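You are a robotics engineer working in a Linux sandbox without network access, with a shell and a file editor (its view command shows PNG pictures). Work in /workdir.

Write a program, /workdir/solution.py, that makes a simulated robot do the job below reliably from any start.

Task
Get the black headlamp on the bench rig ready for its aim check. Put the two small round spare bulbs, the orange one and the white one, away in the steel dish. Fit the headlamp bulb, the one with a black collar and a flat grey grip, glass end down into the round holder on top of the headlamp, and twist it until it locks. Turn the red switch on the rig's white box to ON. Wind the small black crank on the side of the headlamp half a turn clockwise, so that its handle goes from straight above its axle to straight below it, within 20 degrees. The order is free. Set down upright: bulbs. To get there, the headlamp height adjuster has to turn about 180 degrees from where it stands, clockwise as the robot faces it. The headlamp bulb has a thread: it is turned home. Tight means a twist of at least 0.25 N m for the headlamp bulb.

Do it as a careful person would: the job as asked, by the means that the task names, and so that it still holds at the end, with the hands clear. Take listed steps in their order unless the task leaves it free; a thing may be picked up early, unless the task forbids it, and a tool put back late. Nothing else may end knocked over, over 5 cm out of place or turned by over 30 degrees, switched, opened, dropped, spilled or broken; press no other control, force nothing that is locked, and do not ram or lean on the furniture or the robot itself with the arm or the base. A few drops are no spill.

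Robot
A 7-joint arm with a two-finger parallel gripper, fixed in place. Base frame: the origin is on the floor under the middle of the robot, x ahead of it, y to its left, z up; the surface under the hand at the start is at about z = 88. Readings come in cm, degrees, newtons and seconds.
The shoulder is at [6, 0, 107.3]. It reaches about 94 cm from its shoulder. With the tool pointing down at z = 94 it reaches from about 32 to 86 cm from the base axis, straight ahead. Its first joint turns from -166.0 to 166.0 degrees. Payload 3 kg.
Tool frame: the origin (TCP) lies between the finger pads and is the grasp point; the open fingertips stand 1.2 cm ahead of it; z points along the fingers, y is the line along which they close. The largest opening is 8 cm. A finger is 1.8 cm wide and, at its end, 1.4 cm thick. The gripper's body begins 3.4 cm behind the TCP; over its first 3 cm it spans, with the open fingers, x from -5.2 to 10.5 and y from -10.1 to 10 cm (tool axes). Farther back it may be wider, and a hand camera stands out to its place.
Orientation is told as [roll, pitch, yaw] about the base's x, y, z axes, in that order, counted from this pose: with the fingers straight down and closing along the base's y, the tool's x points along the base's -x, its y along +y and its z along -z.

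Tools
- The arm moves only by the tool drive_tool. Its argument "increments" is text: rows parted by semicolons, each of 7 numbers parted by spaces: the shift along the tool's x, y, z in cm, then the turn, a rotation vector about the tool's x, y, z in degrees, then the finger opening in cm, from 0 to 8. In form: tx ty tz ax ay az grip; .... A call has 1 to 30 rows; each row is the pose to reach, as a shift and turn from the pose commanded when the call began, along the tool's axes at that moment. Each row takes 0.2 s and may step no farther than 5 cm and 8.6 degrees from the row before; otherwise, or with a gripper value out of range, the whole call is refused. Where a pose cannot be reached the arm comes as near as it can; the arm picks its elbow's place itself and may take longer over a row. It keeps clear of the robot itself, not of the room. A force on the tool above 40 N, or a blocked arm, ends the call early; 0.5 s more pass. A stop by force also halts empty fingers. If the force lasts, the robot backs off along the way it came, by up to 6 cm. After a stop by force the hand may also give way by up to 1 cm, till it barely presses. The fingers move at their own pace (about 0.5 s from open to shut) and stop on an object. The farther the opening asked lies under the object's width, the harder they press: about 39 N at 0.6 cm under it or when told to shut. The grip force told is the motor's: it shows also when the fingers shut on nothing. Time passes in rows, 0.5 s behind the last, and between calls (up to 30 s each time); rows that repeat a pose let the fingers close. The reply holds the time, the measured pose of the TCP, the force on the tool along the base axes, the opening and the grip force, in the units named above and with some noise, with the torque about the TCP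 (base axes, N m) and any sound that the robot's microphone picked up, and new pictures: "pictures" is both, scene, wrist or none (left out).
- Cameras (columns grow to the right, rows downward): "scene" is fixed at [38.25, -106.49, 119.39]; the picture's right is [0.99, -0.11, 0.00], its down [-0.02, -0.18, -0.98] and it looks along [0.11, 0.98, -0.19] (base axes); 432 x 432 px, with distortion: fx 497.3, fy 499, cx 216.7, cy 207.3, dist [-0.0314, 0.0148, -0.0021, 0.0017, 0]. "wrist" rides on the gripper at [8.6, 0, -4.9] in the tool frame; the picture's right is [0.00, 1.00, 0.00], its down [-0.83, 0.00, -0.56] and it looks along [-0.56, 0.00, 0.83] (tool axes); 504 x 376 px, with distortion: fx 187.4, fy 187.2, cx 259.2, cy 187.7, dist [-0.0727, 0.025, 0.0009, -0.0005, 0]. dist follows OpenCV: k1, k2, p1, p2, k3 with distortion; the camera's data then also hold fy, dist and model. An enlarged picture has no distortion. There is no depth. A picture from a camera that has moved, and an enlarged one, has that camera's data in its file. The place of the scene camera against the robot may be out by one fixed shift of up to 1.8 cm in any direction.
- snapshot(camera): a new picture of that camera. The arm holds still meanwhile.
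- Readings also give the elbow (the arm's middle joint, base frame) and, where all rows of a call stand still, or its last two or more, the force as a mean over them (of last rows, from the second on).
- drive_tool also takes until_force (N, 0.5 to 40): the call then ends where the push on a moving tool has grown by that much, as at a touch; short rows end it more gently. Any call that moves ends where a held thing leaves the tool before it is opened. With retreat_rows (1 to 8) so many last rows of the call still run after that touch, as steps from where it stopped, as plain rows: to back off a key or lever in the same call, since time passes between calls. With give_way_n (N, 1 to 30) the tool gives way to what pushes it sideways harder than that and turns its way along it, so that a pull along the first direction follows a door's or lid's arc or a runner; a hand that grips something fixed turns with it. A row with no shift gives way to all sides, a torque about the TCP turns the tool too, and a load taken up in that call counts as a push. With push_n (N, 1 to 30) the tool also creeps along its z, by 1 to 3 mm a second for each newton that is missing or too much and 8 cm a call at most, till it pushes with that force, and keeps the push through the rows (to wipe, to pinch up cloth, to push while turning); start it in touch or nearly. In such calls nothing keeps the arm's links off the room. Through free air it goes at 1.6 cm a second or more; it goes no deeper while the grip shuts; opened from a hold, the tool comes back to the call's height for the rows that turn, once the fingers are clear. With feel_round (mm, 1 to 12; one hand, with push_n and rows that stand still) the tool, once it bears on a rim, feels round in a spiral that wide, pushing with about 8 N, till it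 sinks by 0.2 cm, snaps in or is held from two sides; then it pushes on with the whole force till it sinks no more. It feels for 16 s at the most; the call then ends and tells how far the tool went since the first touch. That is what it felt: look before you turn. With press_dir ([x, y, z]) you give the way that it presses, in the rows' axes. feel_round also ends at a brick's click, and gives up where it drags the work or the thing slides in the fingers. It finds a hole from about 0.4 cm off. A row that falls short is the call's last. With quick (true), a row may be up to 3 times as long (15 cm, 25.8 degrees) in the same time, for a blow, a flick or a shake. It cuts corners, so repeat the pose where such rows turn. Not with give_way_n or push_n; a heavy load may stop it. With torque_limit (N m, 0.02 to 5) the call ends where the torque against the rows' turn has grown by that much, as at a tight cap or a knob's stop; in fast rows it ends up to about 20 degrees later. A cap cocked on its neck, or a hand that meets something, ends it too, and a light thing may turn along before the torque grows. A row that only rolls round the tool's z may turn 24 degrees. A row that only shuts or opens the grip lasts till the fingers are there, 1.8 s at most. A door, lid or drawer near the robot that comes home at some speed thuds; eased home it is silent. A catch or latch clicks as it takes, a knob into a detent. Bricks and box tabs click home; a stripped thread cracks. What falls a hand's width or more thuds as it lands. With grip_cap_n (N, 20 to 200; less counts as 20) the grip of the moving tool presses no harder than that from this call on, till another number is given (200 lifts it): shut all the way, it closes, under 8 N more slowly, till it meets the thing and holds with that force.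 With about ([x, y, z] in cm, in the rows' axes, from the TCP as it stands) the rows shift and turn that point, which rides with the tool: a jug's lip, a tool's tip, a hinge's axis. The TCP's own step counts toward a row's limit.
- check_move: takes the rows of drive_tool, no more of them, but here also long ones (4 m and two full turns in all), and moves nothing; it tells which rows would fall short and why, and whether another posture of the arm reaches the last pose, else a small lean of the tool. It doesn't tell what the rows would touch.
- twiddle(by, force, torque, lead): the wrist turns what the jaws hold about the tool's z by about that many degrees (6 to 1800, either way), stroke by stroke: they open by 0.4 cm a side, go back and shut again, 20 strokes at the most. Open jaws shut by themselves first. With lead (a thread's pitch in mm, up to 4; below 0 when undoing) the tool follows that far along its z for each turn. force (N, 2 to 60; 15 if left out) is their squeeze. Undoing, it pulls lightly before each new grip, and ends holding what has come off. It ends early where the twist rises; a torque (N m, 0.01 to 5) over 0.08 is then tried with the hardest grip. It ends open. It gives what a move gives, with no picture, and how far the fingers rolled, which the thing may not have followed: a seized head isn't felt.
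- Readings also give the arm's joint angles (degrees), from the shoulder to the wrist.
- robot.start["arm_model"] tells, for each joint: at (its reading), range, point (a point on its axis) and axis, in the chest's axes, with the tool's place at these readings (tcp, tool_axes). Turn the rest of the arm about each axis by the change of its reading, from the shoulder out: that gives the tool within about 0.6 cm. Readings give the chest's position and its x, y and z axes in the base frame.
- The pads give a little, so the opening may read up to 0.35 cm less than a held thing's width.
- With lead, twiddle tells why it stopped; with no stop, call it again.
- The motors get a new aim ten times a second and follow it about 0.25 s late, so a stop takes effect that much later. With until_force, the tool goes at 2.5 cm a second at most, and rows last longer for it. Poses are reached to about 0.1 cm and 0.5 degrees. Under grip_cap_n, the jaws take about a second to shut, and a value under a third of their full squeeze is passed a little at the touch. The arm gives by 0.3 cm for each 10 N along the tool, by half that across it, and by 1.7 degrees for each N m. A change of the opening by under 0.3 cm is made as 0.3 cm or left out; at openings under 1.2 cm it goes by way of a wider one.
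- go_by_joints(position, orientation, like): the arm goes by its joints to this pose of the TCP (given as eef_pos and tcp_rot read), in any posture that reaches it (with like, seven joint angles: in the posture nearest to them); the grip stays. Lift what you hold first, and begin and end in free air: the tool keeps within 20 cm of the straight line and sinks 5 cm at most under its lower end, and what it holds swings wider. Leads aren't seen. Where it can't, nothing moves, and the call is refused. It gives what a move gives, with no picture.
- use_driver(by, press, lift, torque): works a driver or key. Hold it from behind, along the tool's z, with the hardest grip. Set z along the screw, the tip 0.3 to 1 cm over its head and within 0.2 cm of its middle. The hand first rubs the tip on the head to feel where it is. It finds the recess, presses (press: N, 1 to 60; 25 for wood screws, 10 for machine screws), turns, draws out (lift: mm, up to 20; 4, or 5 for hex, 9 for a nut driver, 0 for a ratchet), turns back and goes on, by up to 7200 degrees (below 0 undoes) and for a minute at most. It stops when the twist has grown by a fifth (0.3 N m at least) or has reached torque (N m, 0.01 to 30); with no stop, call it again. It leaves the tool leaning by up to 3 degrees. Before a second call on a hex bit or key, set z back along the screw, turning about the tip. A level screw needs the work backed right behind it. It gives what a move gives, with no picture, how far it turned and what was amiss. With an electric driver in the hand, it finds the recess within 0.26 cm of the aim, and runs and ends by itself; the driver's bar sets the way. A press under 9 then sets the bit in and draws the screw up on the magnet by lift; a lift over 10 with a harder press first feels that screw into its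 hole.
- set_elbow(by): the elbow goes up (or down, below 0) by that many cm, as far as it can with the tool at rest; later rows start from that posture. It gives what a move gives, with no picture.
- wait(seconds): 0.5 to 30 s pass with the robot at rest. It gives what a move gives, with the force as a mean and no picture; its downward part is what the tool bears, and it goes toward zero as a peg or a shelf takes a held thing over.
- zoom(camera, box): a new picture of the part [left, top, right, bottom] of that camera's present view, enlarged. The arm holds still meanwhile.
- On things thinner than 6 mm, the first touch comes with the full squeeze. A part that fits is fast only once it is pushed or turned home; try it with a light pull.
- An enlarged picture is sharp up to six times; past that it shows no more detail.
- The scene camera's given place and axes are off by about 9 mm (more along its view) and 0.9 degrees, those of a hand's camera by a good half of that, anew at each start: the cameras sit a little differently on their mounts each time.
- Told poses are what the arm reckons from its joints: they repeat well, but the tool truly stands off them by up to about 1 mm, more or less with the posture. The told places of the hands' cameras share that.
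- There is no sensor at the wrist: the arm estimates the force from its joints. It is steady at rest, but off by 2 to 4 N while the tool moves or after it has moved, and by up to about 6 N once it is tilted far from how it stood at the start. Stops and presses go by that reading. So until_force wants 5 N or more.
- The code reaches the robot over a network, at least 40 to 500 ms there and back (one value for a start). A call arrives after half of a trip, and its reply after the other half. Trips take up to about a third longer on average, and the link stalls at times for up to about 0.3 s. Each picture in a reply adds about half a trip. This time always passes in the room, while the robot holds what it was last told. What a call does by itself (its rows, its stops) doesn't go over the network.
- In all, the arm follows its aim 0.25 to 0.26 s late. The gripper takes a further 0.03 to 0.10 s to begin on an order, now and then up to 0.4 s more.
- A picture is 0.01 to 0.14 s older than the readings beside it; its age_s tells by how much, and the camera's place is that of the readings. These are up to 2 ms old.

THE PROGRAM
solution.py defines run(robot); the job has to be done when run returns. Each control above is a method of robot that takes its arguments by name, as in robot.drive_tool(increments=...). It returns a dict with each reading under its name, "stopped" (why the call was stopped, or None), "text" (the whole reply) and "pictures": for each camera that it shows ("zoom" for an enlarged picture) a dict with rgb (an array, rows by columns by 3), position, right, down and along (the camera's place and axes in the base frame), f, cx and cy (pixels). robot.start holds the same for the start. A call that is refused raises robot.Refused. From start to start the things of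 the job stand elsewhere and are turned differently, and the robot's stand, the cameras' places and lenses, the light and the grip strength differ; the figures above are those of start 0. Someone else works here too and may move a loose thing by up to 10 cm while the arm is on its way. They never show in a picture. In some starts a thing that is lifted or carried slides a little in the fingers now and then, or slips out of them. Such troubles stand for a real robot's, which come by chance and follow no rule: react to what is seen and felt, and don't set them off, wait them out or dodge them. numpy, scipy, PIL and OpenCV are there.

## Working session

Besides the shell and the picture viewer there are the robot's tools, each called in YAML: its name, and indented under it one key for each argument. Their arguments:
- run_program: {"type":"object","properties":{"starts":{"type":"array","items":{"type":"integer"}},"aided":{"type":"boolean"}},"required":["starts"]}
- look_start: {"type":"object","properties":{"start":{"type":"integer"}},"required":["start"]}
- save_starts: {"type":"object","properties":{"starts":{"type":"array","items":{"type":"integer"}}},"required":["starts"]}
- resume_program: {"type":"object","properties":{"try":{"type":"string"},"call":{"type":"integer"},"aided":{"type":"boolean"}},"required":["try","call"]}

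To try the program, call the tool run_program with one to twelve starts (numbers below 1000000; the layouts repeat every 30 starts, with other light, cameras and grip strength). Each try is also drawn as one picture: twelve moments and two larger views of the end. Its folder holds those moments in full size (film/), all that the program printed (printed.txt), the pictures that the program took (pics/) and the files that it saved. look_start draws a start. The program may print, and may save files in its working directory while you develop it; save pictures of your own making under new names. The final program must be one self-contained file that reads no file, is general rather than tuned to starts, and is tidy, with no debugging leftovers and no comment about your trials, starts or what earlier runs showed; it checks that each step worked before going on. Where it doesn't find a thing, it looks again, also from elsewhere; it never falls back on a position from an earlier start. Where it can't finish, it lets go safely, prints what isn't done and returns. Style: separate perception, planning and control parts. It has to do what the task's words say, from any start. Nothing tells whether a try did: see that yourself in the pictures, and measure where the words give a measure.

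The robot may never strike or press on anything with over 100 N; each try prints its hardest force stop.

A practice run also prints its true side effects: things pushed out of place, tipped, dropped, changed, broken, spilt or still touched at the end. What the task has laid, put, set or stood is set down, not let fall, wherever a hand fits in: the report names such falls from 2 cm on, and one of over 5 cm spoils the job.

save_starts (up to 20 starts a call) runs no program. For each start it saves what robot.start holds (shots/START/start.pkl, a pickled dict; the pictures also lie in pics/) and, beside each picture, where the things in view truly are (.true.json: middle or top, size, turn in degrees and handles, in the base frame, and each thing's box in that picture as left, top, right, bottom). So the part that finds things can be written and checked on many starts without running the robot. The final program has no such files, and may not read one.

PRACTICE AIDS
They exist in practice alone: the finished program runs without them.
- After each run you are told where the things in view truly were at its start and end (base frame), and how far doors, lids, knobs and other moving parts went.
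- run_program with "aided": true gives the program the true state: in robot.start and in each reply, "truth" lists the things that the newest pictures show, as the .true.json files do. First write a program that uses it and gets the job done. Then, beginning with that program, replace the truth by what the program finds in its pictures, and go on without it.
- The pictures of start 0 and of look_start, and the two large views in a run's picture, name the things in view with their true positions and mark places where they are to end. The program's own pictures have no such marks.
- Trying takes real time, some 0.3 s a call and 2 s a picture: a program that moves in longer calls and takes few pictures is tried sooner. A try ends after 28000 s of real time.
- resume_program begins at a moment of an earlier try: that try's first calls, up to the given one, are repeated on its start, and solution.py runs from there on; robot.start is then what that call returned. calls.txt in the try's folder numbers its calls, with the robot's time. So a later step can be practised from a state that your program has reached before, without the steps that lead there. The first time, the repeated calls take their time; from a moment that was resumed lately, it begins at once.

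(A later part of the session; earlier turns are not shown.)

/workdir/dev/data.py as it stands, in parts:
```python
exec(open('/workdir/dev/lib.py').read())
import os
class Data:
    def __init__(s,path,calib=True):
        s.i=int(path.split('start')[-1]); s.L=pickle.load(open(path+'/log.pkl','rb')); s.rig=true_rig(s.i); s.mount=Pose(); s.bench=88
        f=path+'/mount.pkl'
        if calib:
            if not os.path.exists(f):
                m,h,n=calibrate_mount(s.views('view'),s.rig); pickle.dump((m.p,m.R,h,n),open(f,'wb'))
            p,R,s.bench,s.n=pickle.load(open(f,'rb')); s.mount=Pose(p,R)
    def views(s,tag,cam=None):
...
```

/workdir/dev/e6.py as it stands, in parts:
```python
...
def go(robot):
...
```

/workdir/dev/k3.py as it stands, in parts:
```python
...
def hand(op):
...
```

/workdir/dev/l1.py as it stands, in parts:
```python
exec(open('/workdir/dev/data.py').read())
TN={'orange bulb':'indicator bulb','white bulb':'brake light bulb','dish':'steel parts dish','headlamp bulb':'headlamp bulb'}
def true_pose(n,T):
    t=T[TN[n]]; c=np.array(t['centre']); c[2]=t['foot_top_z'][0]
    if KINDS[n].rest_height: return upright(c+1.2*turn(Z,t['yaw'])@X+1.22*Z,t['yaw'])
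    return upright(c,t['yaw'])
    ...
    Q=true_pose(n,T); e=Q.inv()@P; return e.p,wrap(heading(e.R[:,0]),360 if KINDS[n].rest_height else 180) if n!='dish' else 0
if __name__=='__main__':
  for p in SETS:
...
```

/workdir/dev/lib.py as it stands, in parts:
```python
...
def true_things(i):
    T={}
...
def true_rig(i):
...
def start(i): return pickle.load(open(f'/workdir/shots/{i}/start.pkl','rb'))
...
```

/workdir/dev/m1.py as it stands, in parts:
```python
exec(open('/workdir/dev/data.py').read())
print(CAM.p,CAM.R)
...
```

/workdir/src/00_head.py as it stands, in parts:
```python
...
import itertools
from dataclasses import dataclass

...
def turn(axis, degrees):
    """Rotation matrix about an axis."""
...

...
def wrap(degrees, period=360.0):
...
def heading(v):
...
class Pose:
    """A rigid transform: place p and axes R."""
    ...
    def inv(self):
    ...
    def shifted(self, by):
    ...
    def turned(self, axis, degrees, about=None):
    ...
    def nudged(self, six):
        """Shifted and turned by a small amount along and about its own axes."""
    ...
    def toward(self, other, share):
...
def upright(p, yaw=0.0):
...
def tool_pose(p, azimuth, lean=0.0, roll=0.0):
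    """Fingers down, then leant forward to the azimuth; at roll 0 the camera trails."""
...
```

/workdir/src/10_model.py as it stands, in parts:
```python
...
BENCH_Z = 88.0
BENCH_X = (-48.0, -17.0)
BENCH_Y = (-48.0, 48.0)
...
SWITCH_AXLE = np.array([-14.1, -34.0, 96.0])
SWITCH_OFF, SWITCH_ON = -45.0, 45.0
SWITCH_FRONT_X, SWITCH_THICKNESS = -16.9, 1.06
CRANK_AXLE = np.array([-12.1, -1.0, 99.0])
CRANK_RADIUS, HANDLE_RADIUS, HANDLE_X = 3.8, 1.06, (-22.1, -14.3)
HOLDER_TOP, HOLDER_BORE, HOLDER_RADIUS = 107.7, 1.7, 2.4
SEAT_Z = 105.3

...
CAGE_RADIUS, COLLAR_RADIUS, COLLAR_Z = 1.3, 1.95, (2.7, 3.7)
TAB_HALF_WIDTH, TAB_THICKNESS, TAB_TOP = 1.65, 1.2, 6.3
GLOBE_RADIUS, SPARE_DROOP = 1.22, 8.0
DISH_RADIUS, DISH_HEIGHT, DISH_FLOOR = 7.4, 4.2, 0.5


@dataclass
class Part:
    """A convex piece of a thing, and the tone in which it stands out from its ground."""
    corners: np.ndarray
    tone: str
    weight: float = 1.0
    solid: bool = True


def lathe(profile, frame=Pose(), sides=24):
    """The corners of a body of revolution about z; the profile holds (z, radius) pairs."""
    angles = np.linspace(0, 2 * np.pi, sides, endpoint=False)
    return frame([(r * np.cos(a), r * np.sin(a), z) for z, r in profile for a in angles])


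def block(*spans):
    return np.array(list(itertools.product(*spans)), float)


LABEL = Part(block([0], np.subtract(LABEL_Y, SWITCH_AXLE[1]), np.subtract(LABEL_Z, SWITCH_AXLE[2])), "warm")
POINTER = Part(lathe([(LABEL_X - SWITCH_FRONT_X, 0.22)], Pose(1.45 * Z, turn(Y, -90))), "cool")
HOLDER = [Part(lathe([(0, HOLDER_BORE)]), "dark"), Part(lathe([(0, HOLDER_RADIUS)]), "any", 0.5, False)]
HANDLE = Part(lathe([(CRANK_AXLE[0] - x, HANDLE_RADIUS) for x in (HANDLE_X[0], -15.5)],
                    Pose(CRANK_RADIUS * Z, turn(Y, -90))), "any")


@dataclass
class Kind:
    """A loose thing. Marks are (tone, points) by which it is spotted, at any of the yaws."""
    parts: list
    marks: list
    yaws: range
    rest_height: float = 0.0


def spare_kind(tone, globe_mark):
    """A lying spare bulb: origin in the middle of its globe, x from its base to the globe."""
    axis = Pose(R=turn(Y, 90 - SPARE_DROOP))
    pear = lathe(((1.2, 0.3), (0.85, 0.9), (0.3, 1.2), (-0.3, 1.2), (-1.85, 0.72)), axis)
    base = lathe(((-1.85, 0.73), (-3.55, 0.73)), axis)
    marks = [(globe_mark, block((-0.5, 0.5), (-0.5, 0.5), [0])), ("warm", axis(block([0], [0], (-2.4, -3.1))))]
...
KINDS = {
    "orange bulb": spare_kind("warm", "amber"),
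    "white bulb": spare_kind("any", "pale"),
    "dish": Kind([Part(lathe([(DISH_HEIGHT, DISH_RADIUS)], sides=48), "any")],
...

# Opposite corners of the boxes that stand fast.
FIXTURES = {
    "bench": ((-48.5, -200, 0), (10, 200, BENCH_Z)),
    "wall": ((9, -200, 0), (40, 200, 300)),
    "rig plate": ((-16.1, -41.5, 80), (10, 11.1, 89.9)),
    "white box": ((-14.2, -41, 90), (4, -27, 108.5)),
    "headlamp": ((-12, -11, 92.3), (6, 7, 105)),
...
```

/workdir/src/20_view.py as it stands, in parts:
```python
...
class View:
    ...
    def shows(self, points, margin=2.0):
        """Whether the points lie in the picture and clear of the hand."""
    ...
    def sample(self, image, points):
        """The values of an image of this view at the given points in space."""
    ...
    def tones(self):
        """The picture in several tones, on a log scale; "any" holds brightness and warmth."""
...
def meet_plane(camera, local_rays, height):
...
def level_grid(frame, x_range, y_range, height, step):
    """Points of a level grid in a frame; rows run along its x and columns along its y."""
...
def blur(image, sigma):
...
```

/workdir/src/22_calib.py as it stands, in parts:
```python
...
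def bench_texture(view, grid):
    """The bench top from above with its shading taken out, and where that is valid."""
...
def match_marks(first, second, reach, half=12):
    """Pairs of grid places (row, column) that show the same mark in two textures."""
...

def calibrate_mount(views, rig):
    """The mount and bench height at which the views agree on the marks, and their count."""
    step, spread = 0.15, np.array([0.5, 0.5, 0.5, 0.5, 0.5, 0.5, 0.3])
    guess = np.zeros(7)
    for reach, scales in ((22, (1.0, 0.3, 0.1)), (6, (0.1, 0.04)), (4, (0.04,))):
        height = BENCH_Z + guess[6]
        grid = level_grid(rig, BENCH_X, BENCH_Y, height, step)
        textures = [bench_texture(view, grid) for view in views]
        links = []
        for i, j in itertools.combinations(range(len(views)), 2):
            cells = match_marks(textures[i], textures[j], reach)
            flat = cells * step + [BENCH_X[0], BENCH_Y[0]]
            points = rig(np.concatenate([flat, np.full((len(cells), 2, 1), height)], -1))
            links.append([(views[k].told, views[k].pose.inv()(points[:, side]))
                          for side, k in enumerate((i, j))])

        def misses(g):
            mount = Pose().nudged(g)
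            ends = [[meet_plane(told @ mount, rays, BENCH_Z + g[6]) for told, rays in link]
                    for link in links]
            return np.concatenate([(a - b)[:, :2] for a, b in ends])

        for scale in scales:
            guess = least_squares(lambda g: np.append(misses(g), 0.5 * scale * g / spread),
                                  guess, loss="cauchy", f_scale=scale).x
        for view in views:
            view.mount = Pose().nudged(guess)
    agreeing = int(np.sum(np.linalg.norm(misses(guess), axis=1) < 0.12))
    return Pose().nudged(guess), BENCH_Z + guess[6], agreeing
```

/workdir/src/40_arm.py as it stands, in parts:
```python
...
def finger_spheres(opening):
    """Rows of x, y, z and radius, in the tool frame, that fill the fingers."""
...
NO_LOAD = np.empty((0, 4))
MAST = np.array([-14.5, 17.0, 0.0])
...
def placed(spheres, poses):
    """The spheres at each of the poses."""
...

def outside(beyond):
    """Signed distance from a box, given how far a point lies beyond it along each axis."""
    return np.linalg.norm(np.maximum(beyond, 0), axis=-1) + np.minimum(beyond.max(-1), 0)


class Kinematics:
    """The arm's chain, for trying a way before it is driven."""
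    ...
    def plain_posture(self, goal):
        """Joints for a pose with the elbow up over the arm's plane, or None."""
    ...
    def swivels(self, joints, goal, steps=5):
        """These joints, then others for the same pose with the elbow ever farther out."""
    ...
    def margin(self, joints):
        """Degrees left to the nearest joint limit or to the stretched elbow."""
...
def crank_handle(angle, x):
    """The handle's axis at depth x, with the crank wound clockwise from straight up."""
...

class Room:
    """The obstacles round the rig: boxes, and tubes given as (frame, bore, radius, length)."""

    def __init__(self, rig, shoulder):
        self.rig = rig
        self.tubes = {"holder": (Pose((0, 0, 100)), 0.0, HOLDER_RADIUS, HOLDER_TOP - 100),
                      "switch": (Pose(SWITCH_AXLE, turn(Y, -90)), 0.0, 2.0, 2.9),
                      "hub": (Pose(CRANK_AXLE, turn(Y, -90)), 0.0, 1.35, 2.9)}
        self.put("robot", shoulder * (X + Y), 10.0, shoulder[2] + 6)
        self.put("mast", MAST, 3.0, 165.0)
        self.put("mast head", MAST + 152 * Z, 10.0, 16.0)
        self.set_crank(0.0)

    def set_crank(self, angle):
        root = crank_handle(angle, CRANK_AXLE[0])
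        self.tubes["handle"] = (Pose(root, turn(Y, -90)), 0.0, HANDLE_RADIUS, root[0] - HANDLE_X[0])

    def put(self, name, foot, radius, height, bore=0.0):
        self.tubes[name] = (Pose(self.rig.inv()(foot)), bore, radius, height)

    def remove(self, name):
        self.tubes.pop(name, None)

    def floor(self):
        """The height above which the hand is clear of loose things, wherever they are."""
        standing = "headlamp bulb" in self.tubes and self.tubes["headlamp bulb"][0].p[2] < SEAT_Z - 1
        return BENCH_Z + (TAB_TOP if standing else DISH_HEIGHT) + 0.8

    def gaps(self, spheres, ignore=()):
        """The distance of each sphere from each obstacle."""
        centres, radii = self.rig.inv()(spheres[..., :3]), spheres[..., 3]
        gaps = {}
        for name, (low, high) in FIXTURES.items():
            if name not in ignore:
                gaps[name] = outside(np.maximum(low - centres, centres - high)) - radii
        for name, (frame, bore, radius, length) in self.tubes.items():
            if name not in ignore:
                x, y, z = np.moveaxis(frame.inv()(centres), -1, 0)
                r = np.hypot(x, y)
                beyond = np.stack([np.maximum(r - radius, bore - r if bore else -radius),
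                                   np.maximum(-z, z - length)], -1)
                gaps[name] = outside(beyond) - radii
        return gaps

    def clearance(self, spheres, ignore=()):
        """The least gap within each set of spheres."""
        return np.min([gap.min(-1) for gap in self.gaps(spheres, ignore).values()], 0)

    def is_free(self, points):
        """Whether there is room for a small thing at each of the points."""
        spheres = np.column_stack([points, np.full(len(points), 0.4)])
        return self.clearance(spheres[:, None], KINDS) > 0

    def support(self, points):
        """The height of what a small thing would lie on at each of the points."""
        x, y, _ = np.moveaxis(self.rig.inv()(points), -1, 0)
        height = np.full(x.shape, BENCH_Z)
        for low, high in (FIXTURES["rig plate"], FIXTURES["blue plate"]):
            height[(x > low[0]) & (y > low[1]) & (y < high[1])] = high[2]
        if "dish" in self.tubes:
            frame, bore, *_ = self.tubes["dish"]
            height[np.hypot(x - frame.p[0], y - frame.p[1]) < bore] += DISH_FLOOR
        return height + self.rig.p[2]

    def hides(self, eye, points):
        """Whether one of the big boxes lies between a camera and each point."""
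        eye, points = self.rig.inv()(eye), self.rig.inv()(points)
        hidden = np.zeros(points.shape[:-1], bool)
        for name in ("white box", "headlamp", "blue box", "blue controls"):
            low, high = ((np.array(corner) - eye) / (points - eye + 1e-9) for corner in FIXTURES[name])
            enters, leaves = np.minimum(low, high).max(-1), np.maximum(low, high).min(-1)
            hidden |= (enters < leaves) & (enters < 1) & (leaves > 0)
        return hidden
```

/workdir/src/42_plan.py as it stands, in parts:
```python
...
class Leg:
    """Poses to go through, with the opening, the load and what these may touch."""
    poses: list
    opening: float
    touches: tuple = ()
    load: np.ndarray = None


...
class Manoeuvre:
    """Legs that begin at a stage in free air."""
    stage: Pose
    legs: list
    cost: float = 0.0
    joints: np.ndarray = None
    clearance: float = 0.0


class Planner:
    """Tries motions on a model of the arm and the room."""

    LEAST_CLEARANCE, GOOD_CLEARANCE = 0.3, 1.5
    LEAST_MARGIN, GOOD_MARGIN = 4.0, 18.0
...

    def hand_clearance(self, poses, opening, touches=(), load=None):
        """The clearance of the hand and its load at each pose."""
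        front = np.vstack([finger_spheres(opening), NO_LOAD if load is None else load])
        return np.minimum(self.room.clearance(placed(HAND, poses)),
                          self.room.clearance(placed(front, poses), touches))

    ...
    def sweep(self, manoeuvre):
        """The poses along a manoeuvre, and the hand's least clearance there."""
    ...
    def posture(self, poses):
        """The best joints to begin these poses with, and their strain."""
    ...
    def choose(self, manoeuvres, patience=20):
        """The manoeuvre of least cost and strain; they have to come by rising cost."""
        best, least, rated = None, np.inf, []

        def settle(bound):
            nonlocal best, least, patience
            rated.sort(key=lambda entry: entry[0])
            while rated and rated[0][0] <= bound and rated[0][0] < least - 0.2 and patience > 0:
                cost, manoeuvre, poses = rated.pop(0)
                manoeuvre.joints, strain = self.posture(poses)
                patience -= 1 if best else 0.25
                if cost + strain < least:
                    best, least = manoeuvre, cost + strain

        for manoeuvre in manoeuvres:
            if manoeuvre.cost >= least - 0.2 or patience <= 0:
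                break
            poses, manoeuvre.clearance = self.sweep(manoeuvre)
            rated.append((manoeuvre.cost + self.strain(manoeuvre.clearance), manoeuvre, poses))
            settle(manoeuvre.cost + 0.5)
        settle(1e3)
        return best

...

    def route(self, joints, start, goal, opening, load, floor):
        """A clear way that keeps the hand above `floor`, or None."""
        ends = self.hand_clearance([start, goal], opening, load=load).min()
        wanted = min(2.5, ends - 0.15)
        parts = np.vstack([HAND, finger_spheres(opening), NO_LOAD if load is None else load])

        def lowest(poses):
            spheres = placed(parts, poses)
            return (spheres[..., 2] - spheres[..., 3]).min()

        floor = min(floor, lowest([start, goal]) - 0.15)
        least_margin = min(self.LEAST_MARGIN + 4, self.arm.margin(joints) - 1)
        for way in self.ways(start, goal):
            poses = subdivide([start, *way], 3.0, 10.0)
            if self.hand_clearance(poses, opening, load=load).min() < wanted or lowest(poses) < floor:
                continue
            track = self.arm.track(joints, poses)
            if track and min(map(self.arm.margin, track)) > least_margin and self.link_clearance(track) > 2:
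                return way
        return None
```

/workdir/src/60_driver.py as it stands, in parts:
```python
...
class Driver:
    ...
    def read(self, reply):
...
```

```bash
cd /workdir; python3 - <<'E'
s=open('src/22_calib.py').read()
a=s.index('def calibrate_mount')
s=s[:a]+'''def calibrate_mount(views, rig):
    """Corrects the views' mount till they agree on the marks; tells on how many they do."""
    step, guess = 0.15, np.zeros(6)
    grid = level_grid(rig, BENCH_X, BENCH_Y, BENCH_Z, step)
    for reach, scales in ((22, (1.0, 0.3, 0.1)), (6, (0.1, 0.04)), (4, (0.04,))):
        textures = [bench_texture(view, grid) for view in views]
        links = []
        for i, j in itertools.combinations(range(len(views)), 2):
            cells = match_marks(textures[i], textures[j], reach)
            points = grid[0, 0] + step * cells @ rig.R[:, :2].T
            links.append([(views[k].told, views[k].pose.inv()(points[:, side]))
                          for side, k in enumerate((i, j))])

        def misses(change):
            mount = Pose().nudged(change)
            ends = [[meet_plane(told @ mount, rays, BENCH_Z) for told, rays in link] for link in links]
            return np.concatenate([(a - b)[:, :2] for a, b in ends])

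        for scale in scales:
            guess = least_squares(lambda change: np.append(misses(change), scale * change),
                                  guess, loss="cauchy", f_scale=scale).x
        for view in views:
            view.mount = Pose().nudged(guess)
    return int(np.sum(np.linalg.norm(misses(guess), axis=1) < 0.12))

'''
open('src/22_calib.py','w').write(s)
s=open('dev/data.py').read()
s=s.replace("m,h,n=calibrate_mount(s.views('view'),s.rig); pickle","vs=s.views('view'); n=calibrate_mount(vs,s.rig); m=vs[0].mount; h=88; pickle")
open('dev/data.py','w').write(s)

s=open('src/10_model.py').read()
a=s.index('@dataclass\nclass Kind'); b=s.index('# Opposite corners')
s=s[:a]+'''@dataclass
class Tube:
    """A cylinder that stands on the origin of a frame, hollow if it has a bore."""
    frame: Pose
    radius: float
    length: float
    bore: float = 0.0


@dataclass
class Kind:
    """A loose thing.

    It is spotted by its marks, (tone, points), at any of the yaws, and measured by the outline
    of its parts. The hull stands for it on the bench, and the spheres do so in the hand.
    """
    parts: list
    marks: list
    yaws: range
    hull: Tube
    spheres: np.ndarray = None
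    rest_height: float = 0.0
    warmth: tuple = (-0.5, 0.5)


def spare_kind(tone, globe_mark, warmth):
    """A lying spare bulb: origin in the middle of its globe, x from its base to the globe."""
    axis = Pose(R=turn(Y, 90 - SPARE_DROOP))
    pear = lathe(((1.2, 0.3), (0.85, 0.9), (0.3, 1.2), (-0.3, 1.2), (-1.85, 0.72)), axis)
    base = lathe(((-1.85, 0.73), (-3.55, 0.73)), axis)
    return Kind(
        [Part(pear, tone), Part(base, "warm")],
        [(globe_mark, block((-0.5, 0.5), (-0.5, 0.5), [0])), ("warm", axis(block([0], [0], (-2.4, -3.1))))],
        range(0, 360, 20), Tube(axis @ Pose(-3.55 * Z), GLOBE_RADIUS, 4.75),
        np.array([(*axis(z * Z), radius) for z, radius in ((0, GLOBE_RADIUS), (-1.5, 0.9), (-3.0, 0.8))]),
        GLOBE_RADIUS, warmth)


KINDS = {
    "orange bulb": spare_kind("warm", "amber", (0.55, np.inf)),
    "white bulb": spare_kind("any", "pale", (-0.5, 0.45)),
    "dish": Kind(
        [Part(lathe([(DISH_HEIGHT, DISH_RADIUS)], sides=48), "any")],
        [("edge", lathe([(DISH_HEIGHT, DISH_RADIUS)]))],
        range(1), Tube(Pose(), DISH_RADIUS, DISH_HEIGHT, DISH_BORE), warmth=(-np.inf, np.inf)),
    "headlamp bulb": Kind(
        [Part(lathe([(z, COLLAR_RADIUS) for z in COLLAR_Z]), "dark"),
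         Part(block((-TAB_HALF_WIDTH, TAB_HALF_WIDTH), (-TAB_THICKNESS / 2, TAB_THICKNESS / 2),
                    (COLLAR_Z[1], TAB_TOP)), "light")],
        [("dark", lathe([(3.3, 1.6)], sides=10)), ("light", block((-1, 0, 1), [0], (5.0, 5.8)))],
        range(0, 180, 30), Tube(Pose(), COLLAR_RADIUS, TAB_TOP),
        np.array([(0, 0, 1.3, CAGE_RADIUS), (0, 0, 3.2, COLLAR_RADIUS)])),
}
SPARES = ("orange bulb", "white bulb")

'''+s[b:]
s=s.replace('DISH_RADIUS, DISH_HEIGHT, DISH_FLOOR = 7.4, 4.2, 0.5','DISH_RADIUS, DISH_BORE, DISH_HEIGHT, DISH_FLOOR = 7.4, 6.4, 4.2, 0.5')
open('src/10_model.py','w').write(s)

s=open('src/40_arm.py').read()
a=s.index('class Room')
s=s[:a]+'''class Room:
    """The rig with what stands round it, as obstacles."""

    def __init__(self, rig, shoulder):
        self.rig = rig
        self.things = {}
        self.crank = 0.0
        self.tubes = {"holder": Tube(rig @ Pose(100 * Z), HOLDER_RADIUS, HOLDER_TOP - 100),
                      "switch": Tube(rig @ Pose(SWITCH_AXLE, turn(Y, -90)), 2.0, 2.9),
                      "hub": Tube(rig @ Pose(CRANK_AXLE, turn(Y, -90)), 1.35, 2.9),
                      "robot": Tube(Pose(shoulder * (X + Y)), 10.0, shoulder[2] + 6),
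                      "mast": Tube(Pose(MAST), 3.0, 165.0),
                      "mast head": Tube(Pose(MAST + 152 * Z), 10.0, 16.0)}
        self.set_crank(0.0)

    def set_crank(self, angle):
        self.crank = angle
        root = Pose(crank_handle(angle, CRANK_AXLE[0]), turn(Y, -90))
        self.tubes["handle"] = Tube(self.rig @ root, HANDLE_RADIUS, CRANK_AXLE[0] - HANDLE_X[0])

    def put(self, name, pose):
        hull = KINDS[name].hull
        self.things[name], self.tubes[name] = pose, replace(hull, frame=pose @ hull.frame)

    def remove(self, name):
        self.things.pop(name, None)
        self.tubes.pop(name, None)

    def in_dish(self, points):
        dish = self.things.get("dish", Pose(np.full(3, np.inf)))
        return np.linalg.norm((points - dish.p)[..., :2], axis=-1) < DISH_BORE

    def floor(self):
        """The height above which the hand is clear of loose things, wherever they are."""
        bulb = self.things.get("headlamp bulb")
        standing = bulb is not None and bulb.p[2] < BENCH_Z + 5
        return BENCH_Z + (TAB_TOP if standing else DISH_HEIGHT) + 0.5

    def gaps(self, spheres, ignore=()):
        """The distance of each sphere from each obstacle."""
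        centres, radii, gaps = spheres[..., :3], spheres[..., 3], {}
        in_rig = self.rig.inv()(centres)
        for name, (low, high) in FIXTURES.items():
            if name not in ignore:
                gaps[name] = outside(np.maximum(low - in_rig, in_rig - high)) - radii
        for name, tube in self.tubes.items():
            if name not in ignore:
                x, y, z = np.moveaxis(tube.frame.inv()(centres), -1, 0)
                r = np.hypot(x, y)
                across = np.maximum(r - tube.radius, tube.bore - r) if tube.bore else r - tube.radius
                gaps[name] = outside(np.stack([across, np.maximum(-z, z - tube.length)], -1)) - radii
        return gaps

    def clearance(self, spheres, ignore=()):
        """The least gap within each set of spheres."""
        return np.min([gap.min(-1) for gap in self.gaps(spheres, ignore).values()], 0)

    def is_free(self, points, ignore):
        """Whether there is room for a small thing at each of the points."""
        spheres = np.column_stack([points, np.full(len(points), 0.4)])
        return self.clearance(spheres[:, None], ignore) > 0

    def support(self, points):
        """The height of what a small thing would lie on at each of the points."""
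        x, y, _ = np.moveaxis(self.rig.inv()(points), -1, 0)
        height = BENCH_Z + DISH_FLOOR * self.in_dish(points)
        for low, high in (FIXTURES["rig plate"], FIXTURES["blue plate"]):
            height = np.where((x > low[0]) & (y > low[1]) & (y < high[1]), high[2], height)
        return height

    def hides(self, eye, points):
        """Whether one of the big boxes lies between a camera and each point."""
        eye, points = self.rig.inv()(eye), self.rig.inv()(points)
        hidden = np.zeros(points.shape[:-1], bool)
        for name in ("white box", "headlamp", "blue box", "blue controls"):
            low, high = ((np.array(corner) - eye) / (points - eye + 1e-9) for corner in FIXTURES[name])
            enters, leaves = np.minimum(low, high).max(-1), np.maximum(low, high).min(-1)
            hidden |= (enters < leaves) & (enters < 1) & (leaves > 0)
        return hidden

'''
s=s.replace('''def outside(''','''def carried(name, held):
    """The spheres of a thing whose pose in the tool frame is `held`."""
    return placed(KINDS[name].spheres, [held])[0]


def lowest(spheres):
    return (spheres[..., 2] - spheres[..., 3]).min(-1)


def outside(''')
open('src/40_arm.py','w').write(s)
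s=open('src/00_head.py').read()
s=s.replace('from dataclasses import dataclass','from dataclasses import dataclass, field, replace')
open('src/00_head.py','w').write(s)

s=open('src/42_plan.py').read()
s=s.replace('''    load: np.ndarray = None
''','''    load: np.ndarray = field(default_factory=lambda: NO_LOAD)
''')
s=s.replace('touches=(), load=None):','touches=(), load=NO_LOAD):').replace('NO_LOAD if load is None else load','load')
s=s.replace('''
        def lowest(poses):
            spheres = placed(parts, poses)
            return (spheres[..., 2] - spheres[..., 3]).min()

        floor = min(floor, lowest([start, goal]) - 0.15)''','''        floor = min(self.room.floor(), lowest(placed(parts, [start, goal])).min() - 0.15)''')
s=s.replace('''def route(self, joints, start, goal, opening, load, floor):
        """A clear way that keeps the hand above `floor`, or None."""''','''def route(self, joints, start, goal, opening, load):
        """A clear way that keeps the hand above the loose things, or None."""''')
s=s.replace('''            if self.hand_clearance(poses, opening, load=load).min() < wanted or lowest(poses) < floor:
                continue''','''            if (lowest(placed(parts, poses)).min() < floor
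                    or self.hand_clearance(poses, opening, load=load).min() < wanted):
                continue''')
s=s.replace('''        settle(1e3)
        return best''','''        settle(1e3)
        return best and replace(best, cost=least)''')
s=s.replace('''    clearance: float = 0.0

''','''    clearance: float = 0.0

    def moved(self, by):
        legs = [replace(leg, poses=[by @ pose for pose in leg.poses]) for leg in self.legs]
        return replace(self, stage=by @ self.stage, legs=legs)

''')
open('src/42_plan.py','w').write(s)
E
cat > src/26_loose.py <<'E'

# ---- Loose things ----------------------------------------------------------------------

def sees(view, points, room):
    near = np.linalg.norm(points - view.pose.p, axis=-1) < 55
    return near & view.shows(points) & ~room.hides(view.pose.p, points)


def mark_evidence(kind, view, places):
    """How strongly a view shows a thing's marks: one row for each yaw, one column a place."""
    scale = view.focal[0] / max(view.pose.p[2] - BENCH_Z, 8.0)
    groups = []
    for tone, points in kind.marks:
        image = blur(view.tones[tone], 1.0) - blur(view.tones[tone], 2.0 * scale)
        image = image / (np.abs(image) + 0.25)
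        groups.append([view.sample(image, places[:, None] + points @ turn(Z, yaw).T).mean(1)
                       for yaw in kind.yaws])
    return np.min(groups, 0) + 0.3 * np.mean(groups, 0)


def spot(name, views, room, count=4):
    """Rough poses at which a thing may lie on the bench, well apart from one another."""
    kind = KINDS[name]
    places = level_grid(room.rig, (-49, -3), (-52, 52), BENCH_Z, 0.5).reshape(-1, 3)
    if name != "dish":
        places[:, 2] = room.support(places) + kind.rest_height
    places = places[room.is_free(places + 0.5 * Z, KINDS if name == "dish" else [name])]
    middles = places + np.mean([points.mean(0)[2] for _, points in kind.marks]) * Z
    total, looks = np.zeros((len(kind.yaws), len(places))), np.full(len(places), 0.5)
    for view in views:
        seen = sees(view, middles, room)
        if seen.any():
            total[:, seen] += mark_evidence(kind, view, places[seen])
            looks += seen
    evidence, guesses = total / looks, []
    for _ in range(count):
        yaw, place = np.unravel_index(evidence.argmax(), evidence.shape)
        guesses.append(upright(places[place], kind.yaws[yaw]))
        evidence[:, np.linalg.norm(places - places[place], axis=1) < 2.5] = -np.inf
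    return guesses


def recognise(name, views, room, guesses):
    """The pose near one of the guesses at which the views show a thing best, or None."""
    kind, best, least = KINDS[name], None, 0.45
    spread = (0.4, 0.4, 0, 0, 0, 12 if len(kind.yaws) > 1 else 0)
    for guess in guesses:
        seeing = [view for view in views if sees(view, guess(kind.parts[0].corners), room).mean() > 0.4]
        if seeing:
            pose, quality = fit(seeing, kind.parts, guess, spread)
            middle = pose(kind.marks[0][1])
            warmth = np.median([view.sample(view.tones["warm"], middle) for view in seeing])
            if quality > least and kind.warmth[0] < warmth < kind.warmth[1]:
                best, least = pose, quality
    return best


def held_bulb(view, tool, held):
    """The headlamp bulb's pose in the tool frame, if it is seen near the expected one."""
    about_grip = Pose(held.inv().p * Z)
    parts = [replace(part, corners=about_grip.inv()(part.corners)) for part in KINDS["headlamp bulb"].parts]
    pose, quality = fit([view], parts, tool @ held @ about_grip, (0.3, 0.03, 0.3, 0, 5, 0))
    return tool.inv() @ pose @ about_grip.inv() if quality > 0.3 else None

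E
cat >> src/24_rig.py <<'E'

def measure_rig(rough, label_views, holder_views):
    """The rig's pose from close pictures of the switch's label and the holder, or None."""
    label, on_label = fit(label_views, [LABEL], rough @ Pose(SWITCH_AXLE), (0.5, 0.5, 0, 0, 0, 0))
    holder, on_holder = fit(holder_views, HOLDER, rough @ Pose(HOLDER_TOP * Z), (0.7, 0.7, 0.1, 0, 0, 0),
                            (0.4, 0.15, 0.06))
    misfit = np.linalg.norm((label.p - holder.p)[:2]) - np.linalg.norm(SWITCH_AXLE[:2])
    if min(on_label, on_holder) < 0.4 or abs(misfit) > 0.6:
        return None
    return upright(holder.p * (X + Y), heading(label.p - holder.p) - heading(SWITCH_AXLE))


def axle_angle(views, part, axle, angles):
    """How far a part stands turned about an axle's x, or None if it is at none of the angles."""
    fits = [fit(views, [part], axle @ Pose(R=turn(X, angle)), (0.08, 0.08, 0.08, 10, 0, 0))
            for angle in angles]
    pose, quality = max(fits, key=lambda found: found[1])
    way = axle.inv()(pose(part.corners.mean(0)))
    return np.degrees(np.arctan2(-way[1], way[2])) if quality > 0.3 else None

E
cat > src/44_moves.py <<'E'

# ---- The manoeuvres of the job -------------------------------------------------------

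def by_cost(options, cost):
    return sorted(((cost(*option), *option) for option in itertools.product(*options)))


def ways_out(rig, pose, rise):
    """Costs and pairs of poses, the nearer first, by which to leave a place low on the bench."""
    back, out = -pose.R[:, 2], -rig.R[:, 0]
    yield 0.0, pose.shifted(3 * back), pose.shifted(rise * back / back[2])
    yield 0.2, pose.shifted(3 * Z), pose.shifted(rise * Z)
    yield 0.4, pose.shifted(2.7 * Z), pose.shifted(rise * Z + 7 * out)


def spare_grasps(planner, name, bulb):
    """Ways to take a spare bulb across its globe."""
    opening, touches = 2 * GLOBE_RADIUS + 1.5, ("bench", name)
    options = by_cost([(0, -10, 10, -20, 20), (0, 180), range(-40, 41, 10), (0, -8, 8, -16, 16)],
                      lambda skew, flip, lean, side: (skew / 14) ** 2 + (lean / 18) ** 2 + (side / 9) ** 2)
    grasps = []
    for _, skew, flip, lean, side in options:
        pose = tool_pose(bulb.p, heading(bulb.R[:, 0]) + skew + flip, lean)
        pose = pose.turned(pose.R[:, 0], side)
        rise = bulb.p[2] - GLOBE_RADIUS + 0.3 - lowest(placed(finger_spheres(opening), [pose]))[0]
        grasps.append(pose.shifted(rise * pose.R[:, 2] / pose.R[2, 2]))
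    roomy = planner.hand_clearance(grasps, opening, touches) > planner.LEAST_CLEARANCE + 0.1
    for (cost, *_), grasp in itertools.compress(zip(options, grasps), roomy):
        for extra, near, stage in ways_out(planner.room.rig, grasp, 8.0):
            yield Manoeuvre(stage, [Leg([near, grasp], opening, touches)], cost + extra)


def spare_releases(planner, name, held, dish):
    """Ways to lay a spare bulb level on the dish's floor, with room left for the other."""
    load, width = carried(name, held), 2 * GLOBE_RADIUS
    taken = any(planner.room.in_dish(planner.room.things[other].p)
                for other in SPARES if other in planner.room.things)
    options = by_cost([(1.7, 2.3, 2.9, 0.0), range(0, 360, 45), range(0, 360, 30), (0, 0.5, 1)],
                      lambda out, bearing, yaw, righted: (0 if taken else (out - 2.3) ** 2 / 2) + 2 * righted)
    for cost, out, bearing, yaw, righted in options:
        bulb = upright(dish.p + turn(Z, bearing) @ (out, 0, 0), yaw) @ Pose(1.2 * X)
        tool = bulb @ held.inv()
        tool = tool.toward(tool_pose(tool.p, heading(tool.R[:, 1]) - 90), righted)
        front = placed(np.vstack([finger_spheres(width + 1), load]), [tool])
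        tool = tool.shifted((BENCH_Z + DISH_FLOOR + 0.1 - lowest(front)[0]) * Z)
        stage = tool.shifted((planner.room.floor() + 0.3 - BENCH_Z - DISH_FLOOR) * Z)
        yield Manoeuvre(stage, [Leg([tool], width, ("bench",), load), Leg([stage], width + 1, ("bench",))], cost)


def bulb_grip(lean):
    """The tool's pose on the headlamp bulb's flat grip, in that bulb's frame."""
    tip = 1.2 * np.cos(np.radians(lean)) + 0.9 * np.sin(np.radians(lean))
    return tool_pose((COLLAR_Z[1] + 0.3 + tip) * Z, 0, lean)


def bulb_fittings(rig, held):
    """Ways to lower the headlamp bulb into its holder, to twist it and to let it go."""
    load, touches = carried("headlamp bulb", held), ("holder", "headlamp", "headlamp bulb")
    for cost, azimuth in by_cost([range(0, 111, 10)], lambda azimuth: ((azimuth - 50) / 40) ** 2):
        seated = rig @ upright(SEAT_Z * Z, azimuth) @ held.inv()
        twist = [seated.turned(Z, -angle, rig.p) for angle in np.linspace(0, MOST_TWIST, 9)]
        yield Manoeuvre(seated.shifted((HOLDER_TOP + 2 - SEAT_Z) * Z),
                        [Leg(twist, TAB_THICKNESS, touches, load),
                         Leg([twist[-1].shifted(4 * Z)], TAB_THICKNESS + 2.4, touches)], cost)


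def bulb_grasps(lean_costs, bulb):
    """Ways to take the standing headlamp bulb, with the leans that can also fit it."""
    for cost, lean, flip in by_cost([lean_costs, (0, 180)], lambda lean, flip: lean_costs[lean]):
        grasp = bulb @ upright(np.zeros(3), flip) @ bulb_grip(lean)
        yield Manoeuvre(grasp.shifted(7 * Z), [Leg([grasp], TAB_THICKNESS + 2.4, ("headlamp bulb",))], cost)


def switch_turns(rig, angle):
    """Ways to take the switch's bar and turn it to ON; the jaws may begin to turn it as they shut."""
    options = by_cost([range(5, 66, 10), (0.7, 1.1, 0.3), (-16.5, -16.9)],
                      lambda lean, up, x: ((lean - 35) / 15) ** 2 + (up - 0.7) ** 2 - 2 * (x + 16.5))
    for cost, lean, up, x in options:
        square = tool_pose(x * X + SWITCH_AXLE * (Y + Z) + up * Z, 0, lean)
        arc = [rig @ square.turned(X, roll, SWITCH_AXLE)
               for roll in np.linspace(max(angle, -30), SWITCH_ON + 3, 10)]
        stage, away = (pose @ Pose(-5 * Z) for pose in (arc[0], arc[-1]))
        yield Manoeuvre(stage, [Leg(arc[:1], 4.0, ("switch",)), Leg(arc, SWITCH_THICKNESS, ("switch",)),
                                Leg([away], 4.0, ("switch",))], cost)


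def crank_strokes(rig, angle, stroke):
    """Ways to take the crank's handle and wind it on by a stroke, rolling with it."""
    options = by_cost([range(15, 76, 10), range(-30, 31, 10)],
                      lambda lean, offset: ((lean - 45) / 20) ** 2 + (offset / 15) ** 2)
    opening = 2 * HANDLE_RADIUS + 2.4
    for cost, lean, offset in options:
        grip = tool_pose(crank_handle(angle, -20.0), 0, lean).turned(X, offset - stroke / 2)
        arc = [rig @ grip.turned(X, part, CRANK_AXLE) for part in np.linspace(0, stroke, 13)]
        stage, away = (pose @ Pose(-5.5 * Z) for pose in (arc[0], arc[-1]))
        yield Manoeuvre(stage, [Leg(arc[:1], opening), Leg(arc, 2 * HANDLE_RADIUS), Leg([away], opening)], cost)


# Places (rig frame), azimuths and leans from which the hand camera looks.
SURVEY = (((-38, -8, 124), 0, 10), ((-38, -28, 112), 55, 0), ((-36, -14, 106), 85, 15),
          ((-36, -8, 112), 0, -22), ((-36, 2, 108), 0, 22), ((-38, 22, 112), -60, 0),
          ((-38, 8, 106), -95, 15), ((-34, 16, 122), 0, -5))
OVER_CRANK = ((-16, 0, 120), 0, 15)
OVER_HOLDER = ((-8, -10, 118), 45, 20)
BEFORE_SWITCH = ((-24, -34, 104), 0, 35)


def lookouts(start):
    """High poses to look out from, ever farther to both sides of where the hand began."""
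    for aside in (0, -40, 0, 40, 80, 40, 0, -40, -80):
        bearing = np.clip(heading(start.p) + aside, -100, 90)
        yield tool_pose(turn(Z, bearing) @ (48, 0, 131), bearing, 28)


def stations(rig, station):
    """A pose to look from, and stand-ins for it near by."""
    pose = rig @ tool_pose(*station)
    options = [(0, 4, -4, 8, -8), (0, 4, 9), (0, -25, 25, -50, 50)]
    for cost, x, z, yaw in by_cost(options, lambda x, z, yaw: (x * x + z * z) / 30 + (yaw / 25) ** 2):
        yield Manoeuvre(pose.turned(Z, yaw).shifted(rig.R @ (x, 0, z)), [Leg([], 8.0)], cost)

E
sed -i 's/^SEAT_Z = 105.3/SEAT_Z, MOST_TWIST = 105.3, 108.0/' src/10_model.py
rm runs/008_start*/mount.pkl
cat > dev/p1.py <<'E'
exec(open('/workdir/dev/lib.py').read())
TN={'orange bulb':'indicator bulb','white bulb':'brake light bulb','dish':'steel parts dish','headlamp bulb':'headlamp bulb'}
def true_pose(n,T):
    t=T[TN[n]]; c=np.array(t['centre']); c[2]=t['foot_top_z'][0]
    if KINDS[n].rest_height: return upright(c+1.2*turn(Z,t['yaw'])@X+1.22*Z,t['yaw'])
    return upright(c,t['yaw'])
def world(i):
    s=start(i); K=Kinematics(s); rig=true_rig(i); T=true_things(i); room=Room(rig,K.shoulder)
    for n in KINDS: room.put(n,true_pose(n,T) if TN[n] in T else rig@upright([-32,-5,88],-90))
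    return K,rig,T,room,Planner(K,room)
def desc(m,rig): 
    if m is None: return 'NONE'
    P=rig.inv()@m.legs[0].poses[-1 if len(m.legs)==1 else 0]
    return 'c%.1f cl%.1f l%d a%d'%(m.cost,m.clearance,np.degrees(np.arccos(-P.R[2,2])),wrap(heading(P.R[:,1])-90))
if __name__=='__main__':
  for i in map(int,sys.argv[1:]) if len(sys.argv)>1 else range(30):
    K,rig,T,room,pl=world(i); t=time.time()
    lc={}
    for lean in (0,10,20,28,35,42):
        m=pl.choose(bulb_fittings(rig,bulb_grip(lean).inv()))
        if m: lc[lean]=m.cost+(lean/25)**2
    g=pl.choose(bulb_grasps(lc,room.things['headlamp bulb']))
    print(i,{k:round(float(v),1) for k,v in lc.items()},desc(g,rig),'%.0fs'%(time.time()-t),end=' | '); room.remove('headlamp bulb'); t=time.time()
    for n in SPARES:
        b=room.things[n]; m=pl.choose(spare_grasps(pl,n,b)); print(n[0],desc(m,rig),end=' ')
        if m:
            held=m.legs[0].poses[-1].inv()@b; room.remove(n); r=pl.choose(spare_releases(pl,n,held,room.things['dish'])); print('>',desc(r,rig),end=' | ')
            if r: room.put(n,r.legs[0].poses[0]@held)
    print('%.0fs'%(time.time()-t),'\n    sw',desc(pl.choose(switch_turns(rig,-45)),rig),end=' crank '); del room.tubes['handle']
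    for a in (0,60,120): print(desc(pl.choose(crank_strokes(rig,a,60)),rig),end=', ')
    print(flush=True)
E
(python3 dev/p1.py $(seq 0 14) > /tmp/o1 2>&1 & python3 dev/p1.py $(seq 15 29) > /tmp/o2 2>&1; wait); cat /tmp/o1 /tmp/o2
```

```text
0 {20: 2.9, 28: 2.1, 35: 2.8, 42: 3.8} c2.1 cl1.8 l27 a90 1s | o c5.8 cl2.6 l9 a-69 > c0.3 cl1.2 l9 a0 | w c3.0 cl1.1 l12 a93 > c5.3 cl0.4 l12 a8 | 5s 
    sw c1.3 cl1.1 l44 a0 crank c0.2 cl4.0 l44 a0, c0.2 cl3.7 l44 a0, c0.2 cl3.9 l44 a0, 
1 {20: 2.9, 28: 1.9, 35: 2.0, 42: 3.1} c2.2 cl1.2 l27 a90 0s | o c5.2 cl0.9 l18 a72 > c1.0 cl1.4 l9 a-57 | w NONE 1s 
    sw c1.3 cl1.1 l44 a0 crank c0.2 cl4.0 l44 a0, c0.2 cl2.7 l44 a0, c1.1 cl3.3 l44 a0, 
2 {20: 2.9, 28: 1.9, 35: 2.4, 42: 3.5} c2.2 cl1.2 l27 a90 0s | o c0.0 cl2.4 l0 a-90 > c0.1 cl1.3 l0 a135 | w c0.0 cl2.4 l0 a90 > c5.3 cl0.4 l0 a-45 | 4s 
    sw c1.3 cl1.1 l44 a0 crank c0.2 cl4.0 l44 a0, c0.2 cl3.7 l44 a0, c0.2 cl4.0 l44 a0, 
3 {20: 2.9, 28: 1.9, 35: 2.6, 42: 3.7} c1.9 cl1.8 l27 a90 1s | o c0.0 cl2.4 l0 a15 > c0.1 cl1.3 l0 a135 | w c0.0 cl1.4 l0 a45 > c5.3 cl0.4 l0 a-45 | 4s 
    sw c1.3 cl1.1 l44 a0 crank c0.3 cl4.0 l52 a0, c0.2 cl2.7 l44 a0, c0.2 cl2.1 l44 a0, 
4 {20: 2.9, 28: 1.9, 35: 2.3, 42: 3.5} c1.9 cl1.8 l27 a90 0s | o c0.3 cl2.4 l0 a132 > c0.1 cl1.3 l0 a-120 | w c0.0 cl2.4 l0 a30 > c5.4 cl0.3 l0 a30 | 4s 
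    sw c1.3 cl1.1 l44 a0 crank c0.3 cl4.0 l52 a0, c0.2 cl3.7 l44 a0, c0.2 cl4.0 l44 a0, 
/workdir/dev/p1.py:14: RuntimeWarning: invalid value encountered in arccos
  return 'c%.1f cl%.1f l%d a%d'%(m.cost,m.clearance,np.degrees(np.arccos(-P.R[2,2])),wrap(heading(P.R[:,1])-90))
5 {} NONE 1s | Traceback (most recent call last):
  File "/workdir/dev/p1.py", line 25, in <module>
    b=room.things[n]; m=pl.choose(spare_grasps(pl,n,b)); print(n[0],desc(m,rig),end=' ')
                                                                    ~~~~^^^^^^^
  File "/workdir/dev/p1.py", line 14, in desc
    return 'c%.1f cl%.1f l%d a%d'%(m.cost,m.clearance,np.degrees(np.arccos(-P.R[2,2])),wrap(heading(P.R[:,1])-90))
           ~~~~~~~~~~~~~~~~~~~~~~^~~~~~~~~~~~~~~~~~~~~~~~~~~~~~~~~~~~~~~~~~~~~~~~~~~~~~~~~~~~~~~~~~~~~~~~~~~~~~~~~
ValueError: cannot convert float NaN to integer
/workdir/dev/p1.py:14: RuntimeWarning: invalid value encountered in arccos
  return 'c%.1f cl%.1f l%d a%d'%(m.cost,m.clearance,np.degrees(np.arccos(-P.R[2,2])),wrap(heading(P.R[:,1])-90))
15 {20: 2.9, 28: 1.9, 35: 2.5, 42: 3.6} c1.9 cl1.8 l27 a90 1s | o c0.0 cl2.4 l0 a11 Traceback (most recent call last):
  File "/workdir/dev/p1.py", line 27, in <module>
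    held=m.legs[0].poses[-1].inv()@b; room.remove(n); r=pl.choose(spare_releases(pl,n,held,room.things['dish'])); print('>',desc(r,rig),end=' | ')
                                                                                                                            ~~~~^^^^^^^
  File "/workdir/dev/p1.py", line 14, in desc
    return 'c%.1f cl%.1f l%d a%d'%(m.cost,m.clearance,np.degrees(np.arccos(-P.R[2,2])),wrap(heading(P.R[:,1])-90))
           ~~~~~~~~~~~~~~~~~~~~~~^~~~~~~~~~~~~~~~~~~~~~~~~~~~~~~~~~~~~~~~~~~~~~~~~~~~~~~~~~~~~~~~~~~~~~~~~~~~~~~~~
ValueError: cannot convert float NaN to integer
```

```bash
cd /workdir; sed -i 's/np.arccos(-P.R\[2,2\])/np.arccos(min(1,-P.R[2,2]))/' dev/p1.py
cat > /tmp/t.py <<'E'
exec(open('/workdir/dev/p1.py').read().split("if __name__")[0])
for i in [5,18,7]:
  K,rig,T,room,pl=world(i); print(K.shoulder,rig.p)
  for lean in (28,35,42,50):
    for m in sorted(bulb_fittings(rig,bulb_grip(lean).inv()),key=lambda m:heading((rig.inv()@m.stage).R[:,1]))[3:]:
        poses,c=pl.sweep(m); q,s=pl.posture(poses); p0=K.plain_posture(poses[0])
        print(lean,round(wrap(heading((rig.inv()@m.stage).R[:,1])-90)),'%.1f %.1f'%(c,s),p0 is not None and int(K.margin(p0)),end=' | ')
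    print()
E
python3 /tmp/t.py
```

```text
[  5.98   0.   107.32] [72. 50.  0.]
28 10 -2.2 inf 26 | 28 20 -1.4 inf 30 | 28 30 -0.6 inf 32 | 28 40 0.2 inf 33 | 28 50 1.1 inf 32 | 28 60 0.9 inf 28 | 28 70 -0.0 inf 22 | 28 80 -0.7 inf 11 | 28 90 -1.3 inf False | 
35 10 -2.3 inf 37 | 35 20 -1.4 inf 41 | 35 30 -0.4 inf 43 | 35 40 0.4 inf 43 | 35 50 1.4 inf 42 | 35 60 1.2 inf 39 | 35 70 0.2 inf 34 | 35 80 -0.6 inf 26 | 35 90 -1.3 0.9 13 | 
42 10 -2.5 inf 45 | 42 20 -1.4 inf 48 | 42 30 -0.3 inf 51 | 42 40 0.6 inf 51 | 42 50 1.7 inf 50 | 42 60 1.4 inf 46 | 42 70 0.4 inf 42 | 42 80 -0.5 inf 35 | 42 90 -1.3 0.0 24 | 
50 10 -2.6 inf 50 | 50 20 -1.3 inf 54 | 50 30 -0.2 inf 49 | 50 40 0.8 inf 48 | 50 50 1.3 inf 52 | 50 60 1.3 inf 52 | 50 70 0.5 inf 48 | 50 80 -0.4 0.4 41 | 50 90 -1.3 0.0 32 | 
[  5.99  -0.01 107.3 ] [72.12 50.91  0.  ]
28 10 -2.2 inf 26 | 28 20 -1.4 inf 21 | 28 30 -0.6 inf 11 | 28 40 0.2 inf False | 28 50 1.1 inf False | 28 60 0.9 inf False | 28 70 -0.0 inf False | 28 80 -0.7 inf False | 28 90 -1.3 inf False | 
35 10 -2.3 inf 38 | 35 20 -1.4 inf 34 | 35 30 -0.4 inf 27 | 35 40 0.4 inf 16 | 35 50 1.4 inf False | 35 60 1.2 inf False | 35 70 0.2 inf False | 35 80 -0.6 inf False | 35 90 -1.3 inf False | 
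42 10 -2.5 inf 46 | 42 20 -1.4 inf 42 | 42 30 -0.3 inf 36 | 42 40 0.6 inf 27 | 42 50 1.7 inf 10 | 42 60 1.4 inf False | 42 70 0.4 inf False | 42 80 -0.5 inf False | 42 90 -1.3 inf False | 
50 10 -2.6 inf 52 | 50 20 -1.3 inf 48 | 50 30 -0.2 inf 43 | 50 40 0.8 inf 35 | 50 50 1.3 inf 22 | 50 60 1.3 inf False | 50 70 0.5 inf False | 50 80 -0.4 inf False | 50 90 -1.3 inf False | 
[  6.01   0.   107.31] [68.59 54.45  0.  ]
28 10 -2.2 inf 30 | 28 20 -1.4 inf 26 | 28 30 -0.6 inf 20 | 28 40 0.2 inf 5 | 28 50 1.1 inf False | 28 60 0.9 inf False | 28 70 -0.0 inf False | 28 80 -0.7 inf False | 28 90 -1.3 inf False | 
35 10 -2.3 inf 41 | 35 20 -1.4 inf 38 | 35 30 -0.4 inf 33 | 35 40 0.4 inf 24 | 35 50 1.4 2.0 7 | 35 60 1.2 inf False | 35 70 0.2 inf False | 35 80 -0.6 inf False | 35 90 -1.3 inf False | 
42 10 -2.5 inf 49 | 42 20 -1.4 inf 45 | 42 30 -0.3 inf 41 | 42 40 0.6 inf 33 | 42 50 1.7 5.4 22 | 42 60 1.4 inf False | 42 70 0.4 inf False | 42 80 -0.5 inf False | 42 90 -1.3 inf False | 
50 10 -2.6 inf 53 | 50 20 -1.3 inf 51 | 50 30 -0.2 inf 46 | 50 40 0.8 inf 40 | 50 50 1.3 inf 30 | 50 60 1.3 1.1 12 | 50 70 0.5 inf False | 50 80 -0.4 inf False | 50 90 -1.3 inf False | 
```

```bash
cd /workdir; cat > /tmp/t.py <<'E'
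exec(open('/workdir/dev/p1.py').read().split("if __name__")[0])
seen=set()
for i in range(30):
  K,rig,T,room,pl=world(i); b=tuple(rig.inv()(K.shoulder)[:2].round())
  if b in seen: continue
  seen.add(b); print(i,b,end=': ')
  for lean in (0,20,35,45,55):
    held=bulb_grip(lean).inv(); ok=[]; okc=[]
    for az in range(-90,91,3):
        P=rig@upright(SEAT_Z*Z,az)@held.inv(); q=K.plain_posture(P)
        m=-1 if q is None else max(K.margin(x) for x in K.swivels(q,P,2))
        if m>6: ok.append(az)
        if pl.hand_clearance([P],1.2,('holder',))[0]>0.3: okc.append(az)
    print(lean,(ok[0],ok[-1]) if ok else None,end=' ')
    if len(seen)==1: print('[clear',okc[0],okc[-1],']',end=' ')
  print()
E
python3 /tmp/t.py
```

```text
0 (np.float64(-76.0), np.float64(15.0)): 0 None [clear -51 45 ] 20 (-90, 72) [clear -60 60 ] 35 (-90, 75) [clear -66 66 ] 45 (-90, 75) [clear -69 69 ] 55 (-90, 75) [clear -72 -45 ] 
1 (np.float64(-73.0), np.float64(-9.0)): 0 (-90, 90) 20 (-90, 90) 35 (-90, 90) 45 (-90, 90) 55 (-90, 90) 
2 (np.float64(-78.0), np.float64(1.0)): 0 None 20 (-81, 78) 35 (-84, 84) 45 (-87, 84) 55 (-87, 84) 
3 (np.float64(-78.0), np.float64(6.0)): 0 None 20 (-81, 75) 35 (-87, 78) 45 (-87, 81) 55 (-90, 81) 
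4 (np.float64(-76.0), np.float64(5.0)): 0 (-90, 90) 20 (-90, 87) 35 (-90, 87) 45 (-90, 87) 55 (-90, 87) 
5 (np.float64(-66.0), np.float64(-50.0)): 0 None 20 (0, 72) 35 (-24, 90) 45 (-30, 90) 55 (-33, 90) 
7 (np.float64(-83.0), np.float64(6.0)): 0 None 20 (-39, 30) 35 (-63, 57) 45 (-69, 63) 55 (-75, 66) 
8 (np.float64(-78.0), np.float64(-4.0)): 0 None 20 (-75, 81) 35 (-81, 87) 45 (-81, 87) 55 (-81, 90) 
11 (np.float64(-73.0), np.float64(6.0)): 0 (-90, 90) 20 (-90, 90) 35 (-90, 90) 45 (-90, 90) 55 (-90, 90) 
12 (np.float64(-78.0), np.float64(19.0)): 0 None 20 (-75, 48) 35 (-87, 60) 45 (-90, 63) 55 (-90, 66) 
13 (np.float64(-73.0), np.float64(11.0)): 0 (-90, 90) 20 (-90, 90) 35 (-90, 90) 45 (-90, 90) 55 (-90, 90) 
14 (np.float64(-78.0), np.float64(16.0)): 0 None 20 (-81, 57) 35 (-87, 66) 45 (-90, 69) 55 (-90, 69) 
15 (np.float64(-77.0), np.float64(9.0)): 0 None 20 (-87, 75) 35 (-90, 78) 45 (-90, 78) 55 (-90, 81) 
16 (np.float64(-83.0), np.float64(1.0)): 0 None 20 (-36, 36) 35 (-60, 60) 45 (-66, 66) 55 (-72, 69) 
17 (np.float64(-81.0), np.float64(-5.0)): 0 None 20 (-51, 57) 35 (-66, 72) 45 (-69, 75) 55 (-72, 78) 
18 (np.float64(-83.0), np.float64(11.0)): 0 None 20 (-36, 21) 35 (-66, 51) 45 (-72, 57) 55 (-75, 60) 
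20 (np.float64(-83.0), np.float64(9.0)): 0 None 20 (-36, 24) 35 (-66, 51) 45 (-72, 60) 55 (-75, 63) 
27 (np.float64(-83.0), np.float64(-9.0)): 0 None 20 (-24, 36) 35 (-51, 66) 45 (-57, 72) 55 (-63, 75) 
28 (np.float64(-78.0), np.float64(-24.0)): 0 None 20 (-33, 69) 35 (-51, 84) 45 (-54, 90) 55 (-57, 90) 
```

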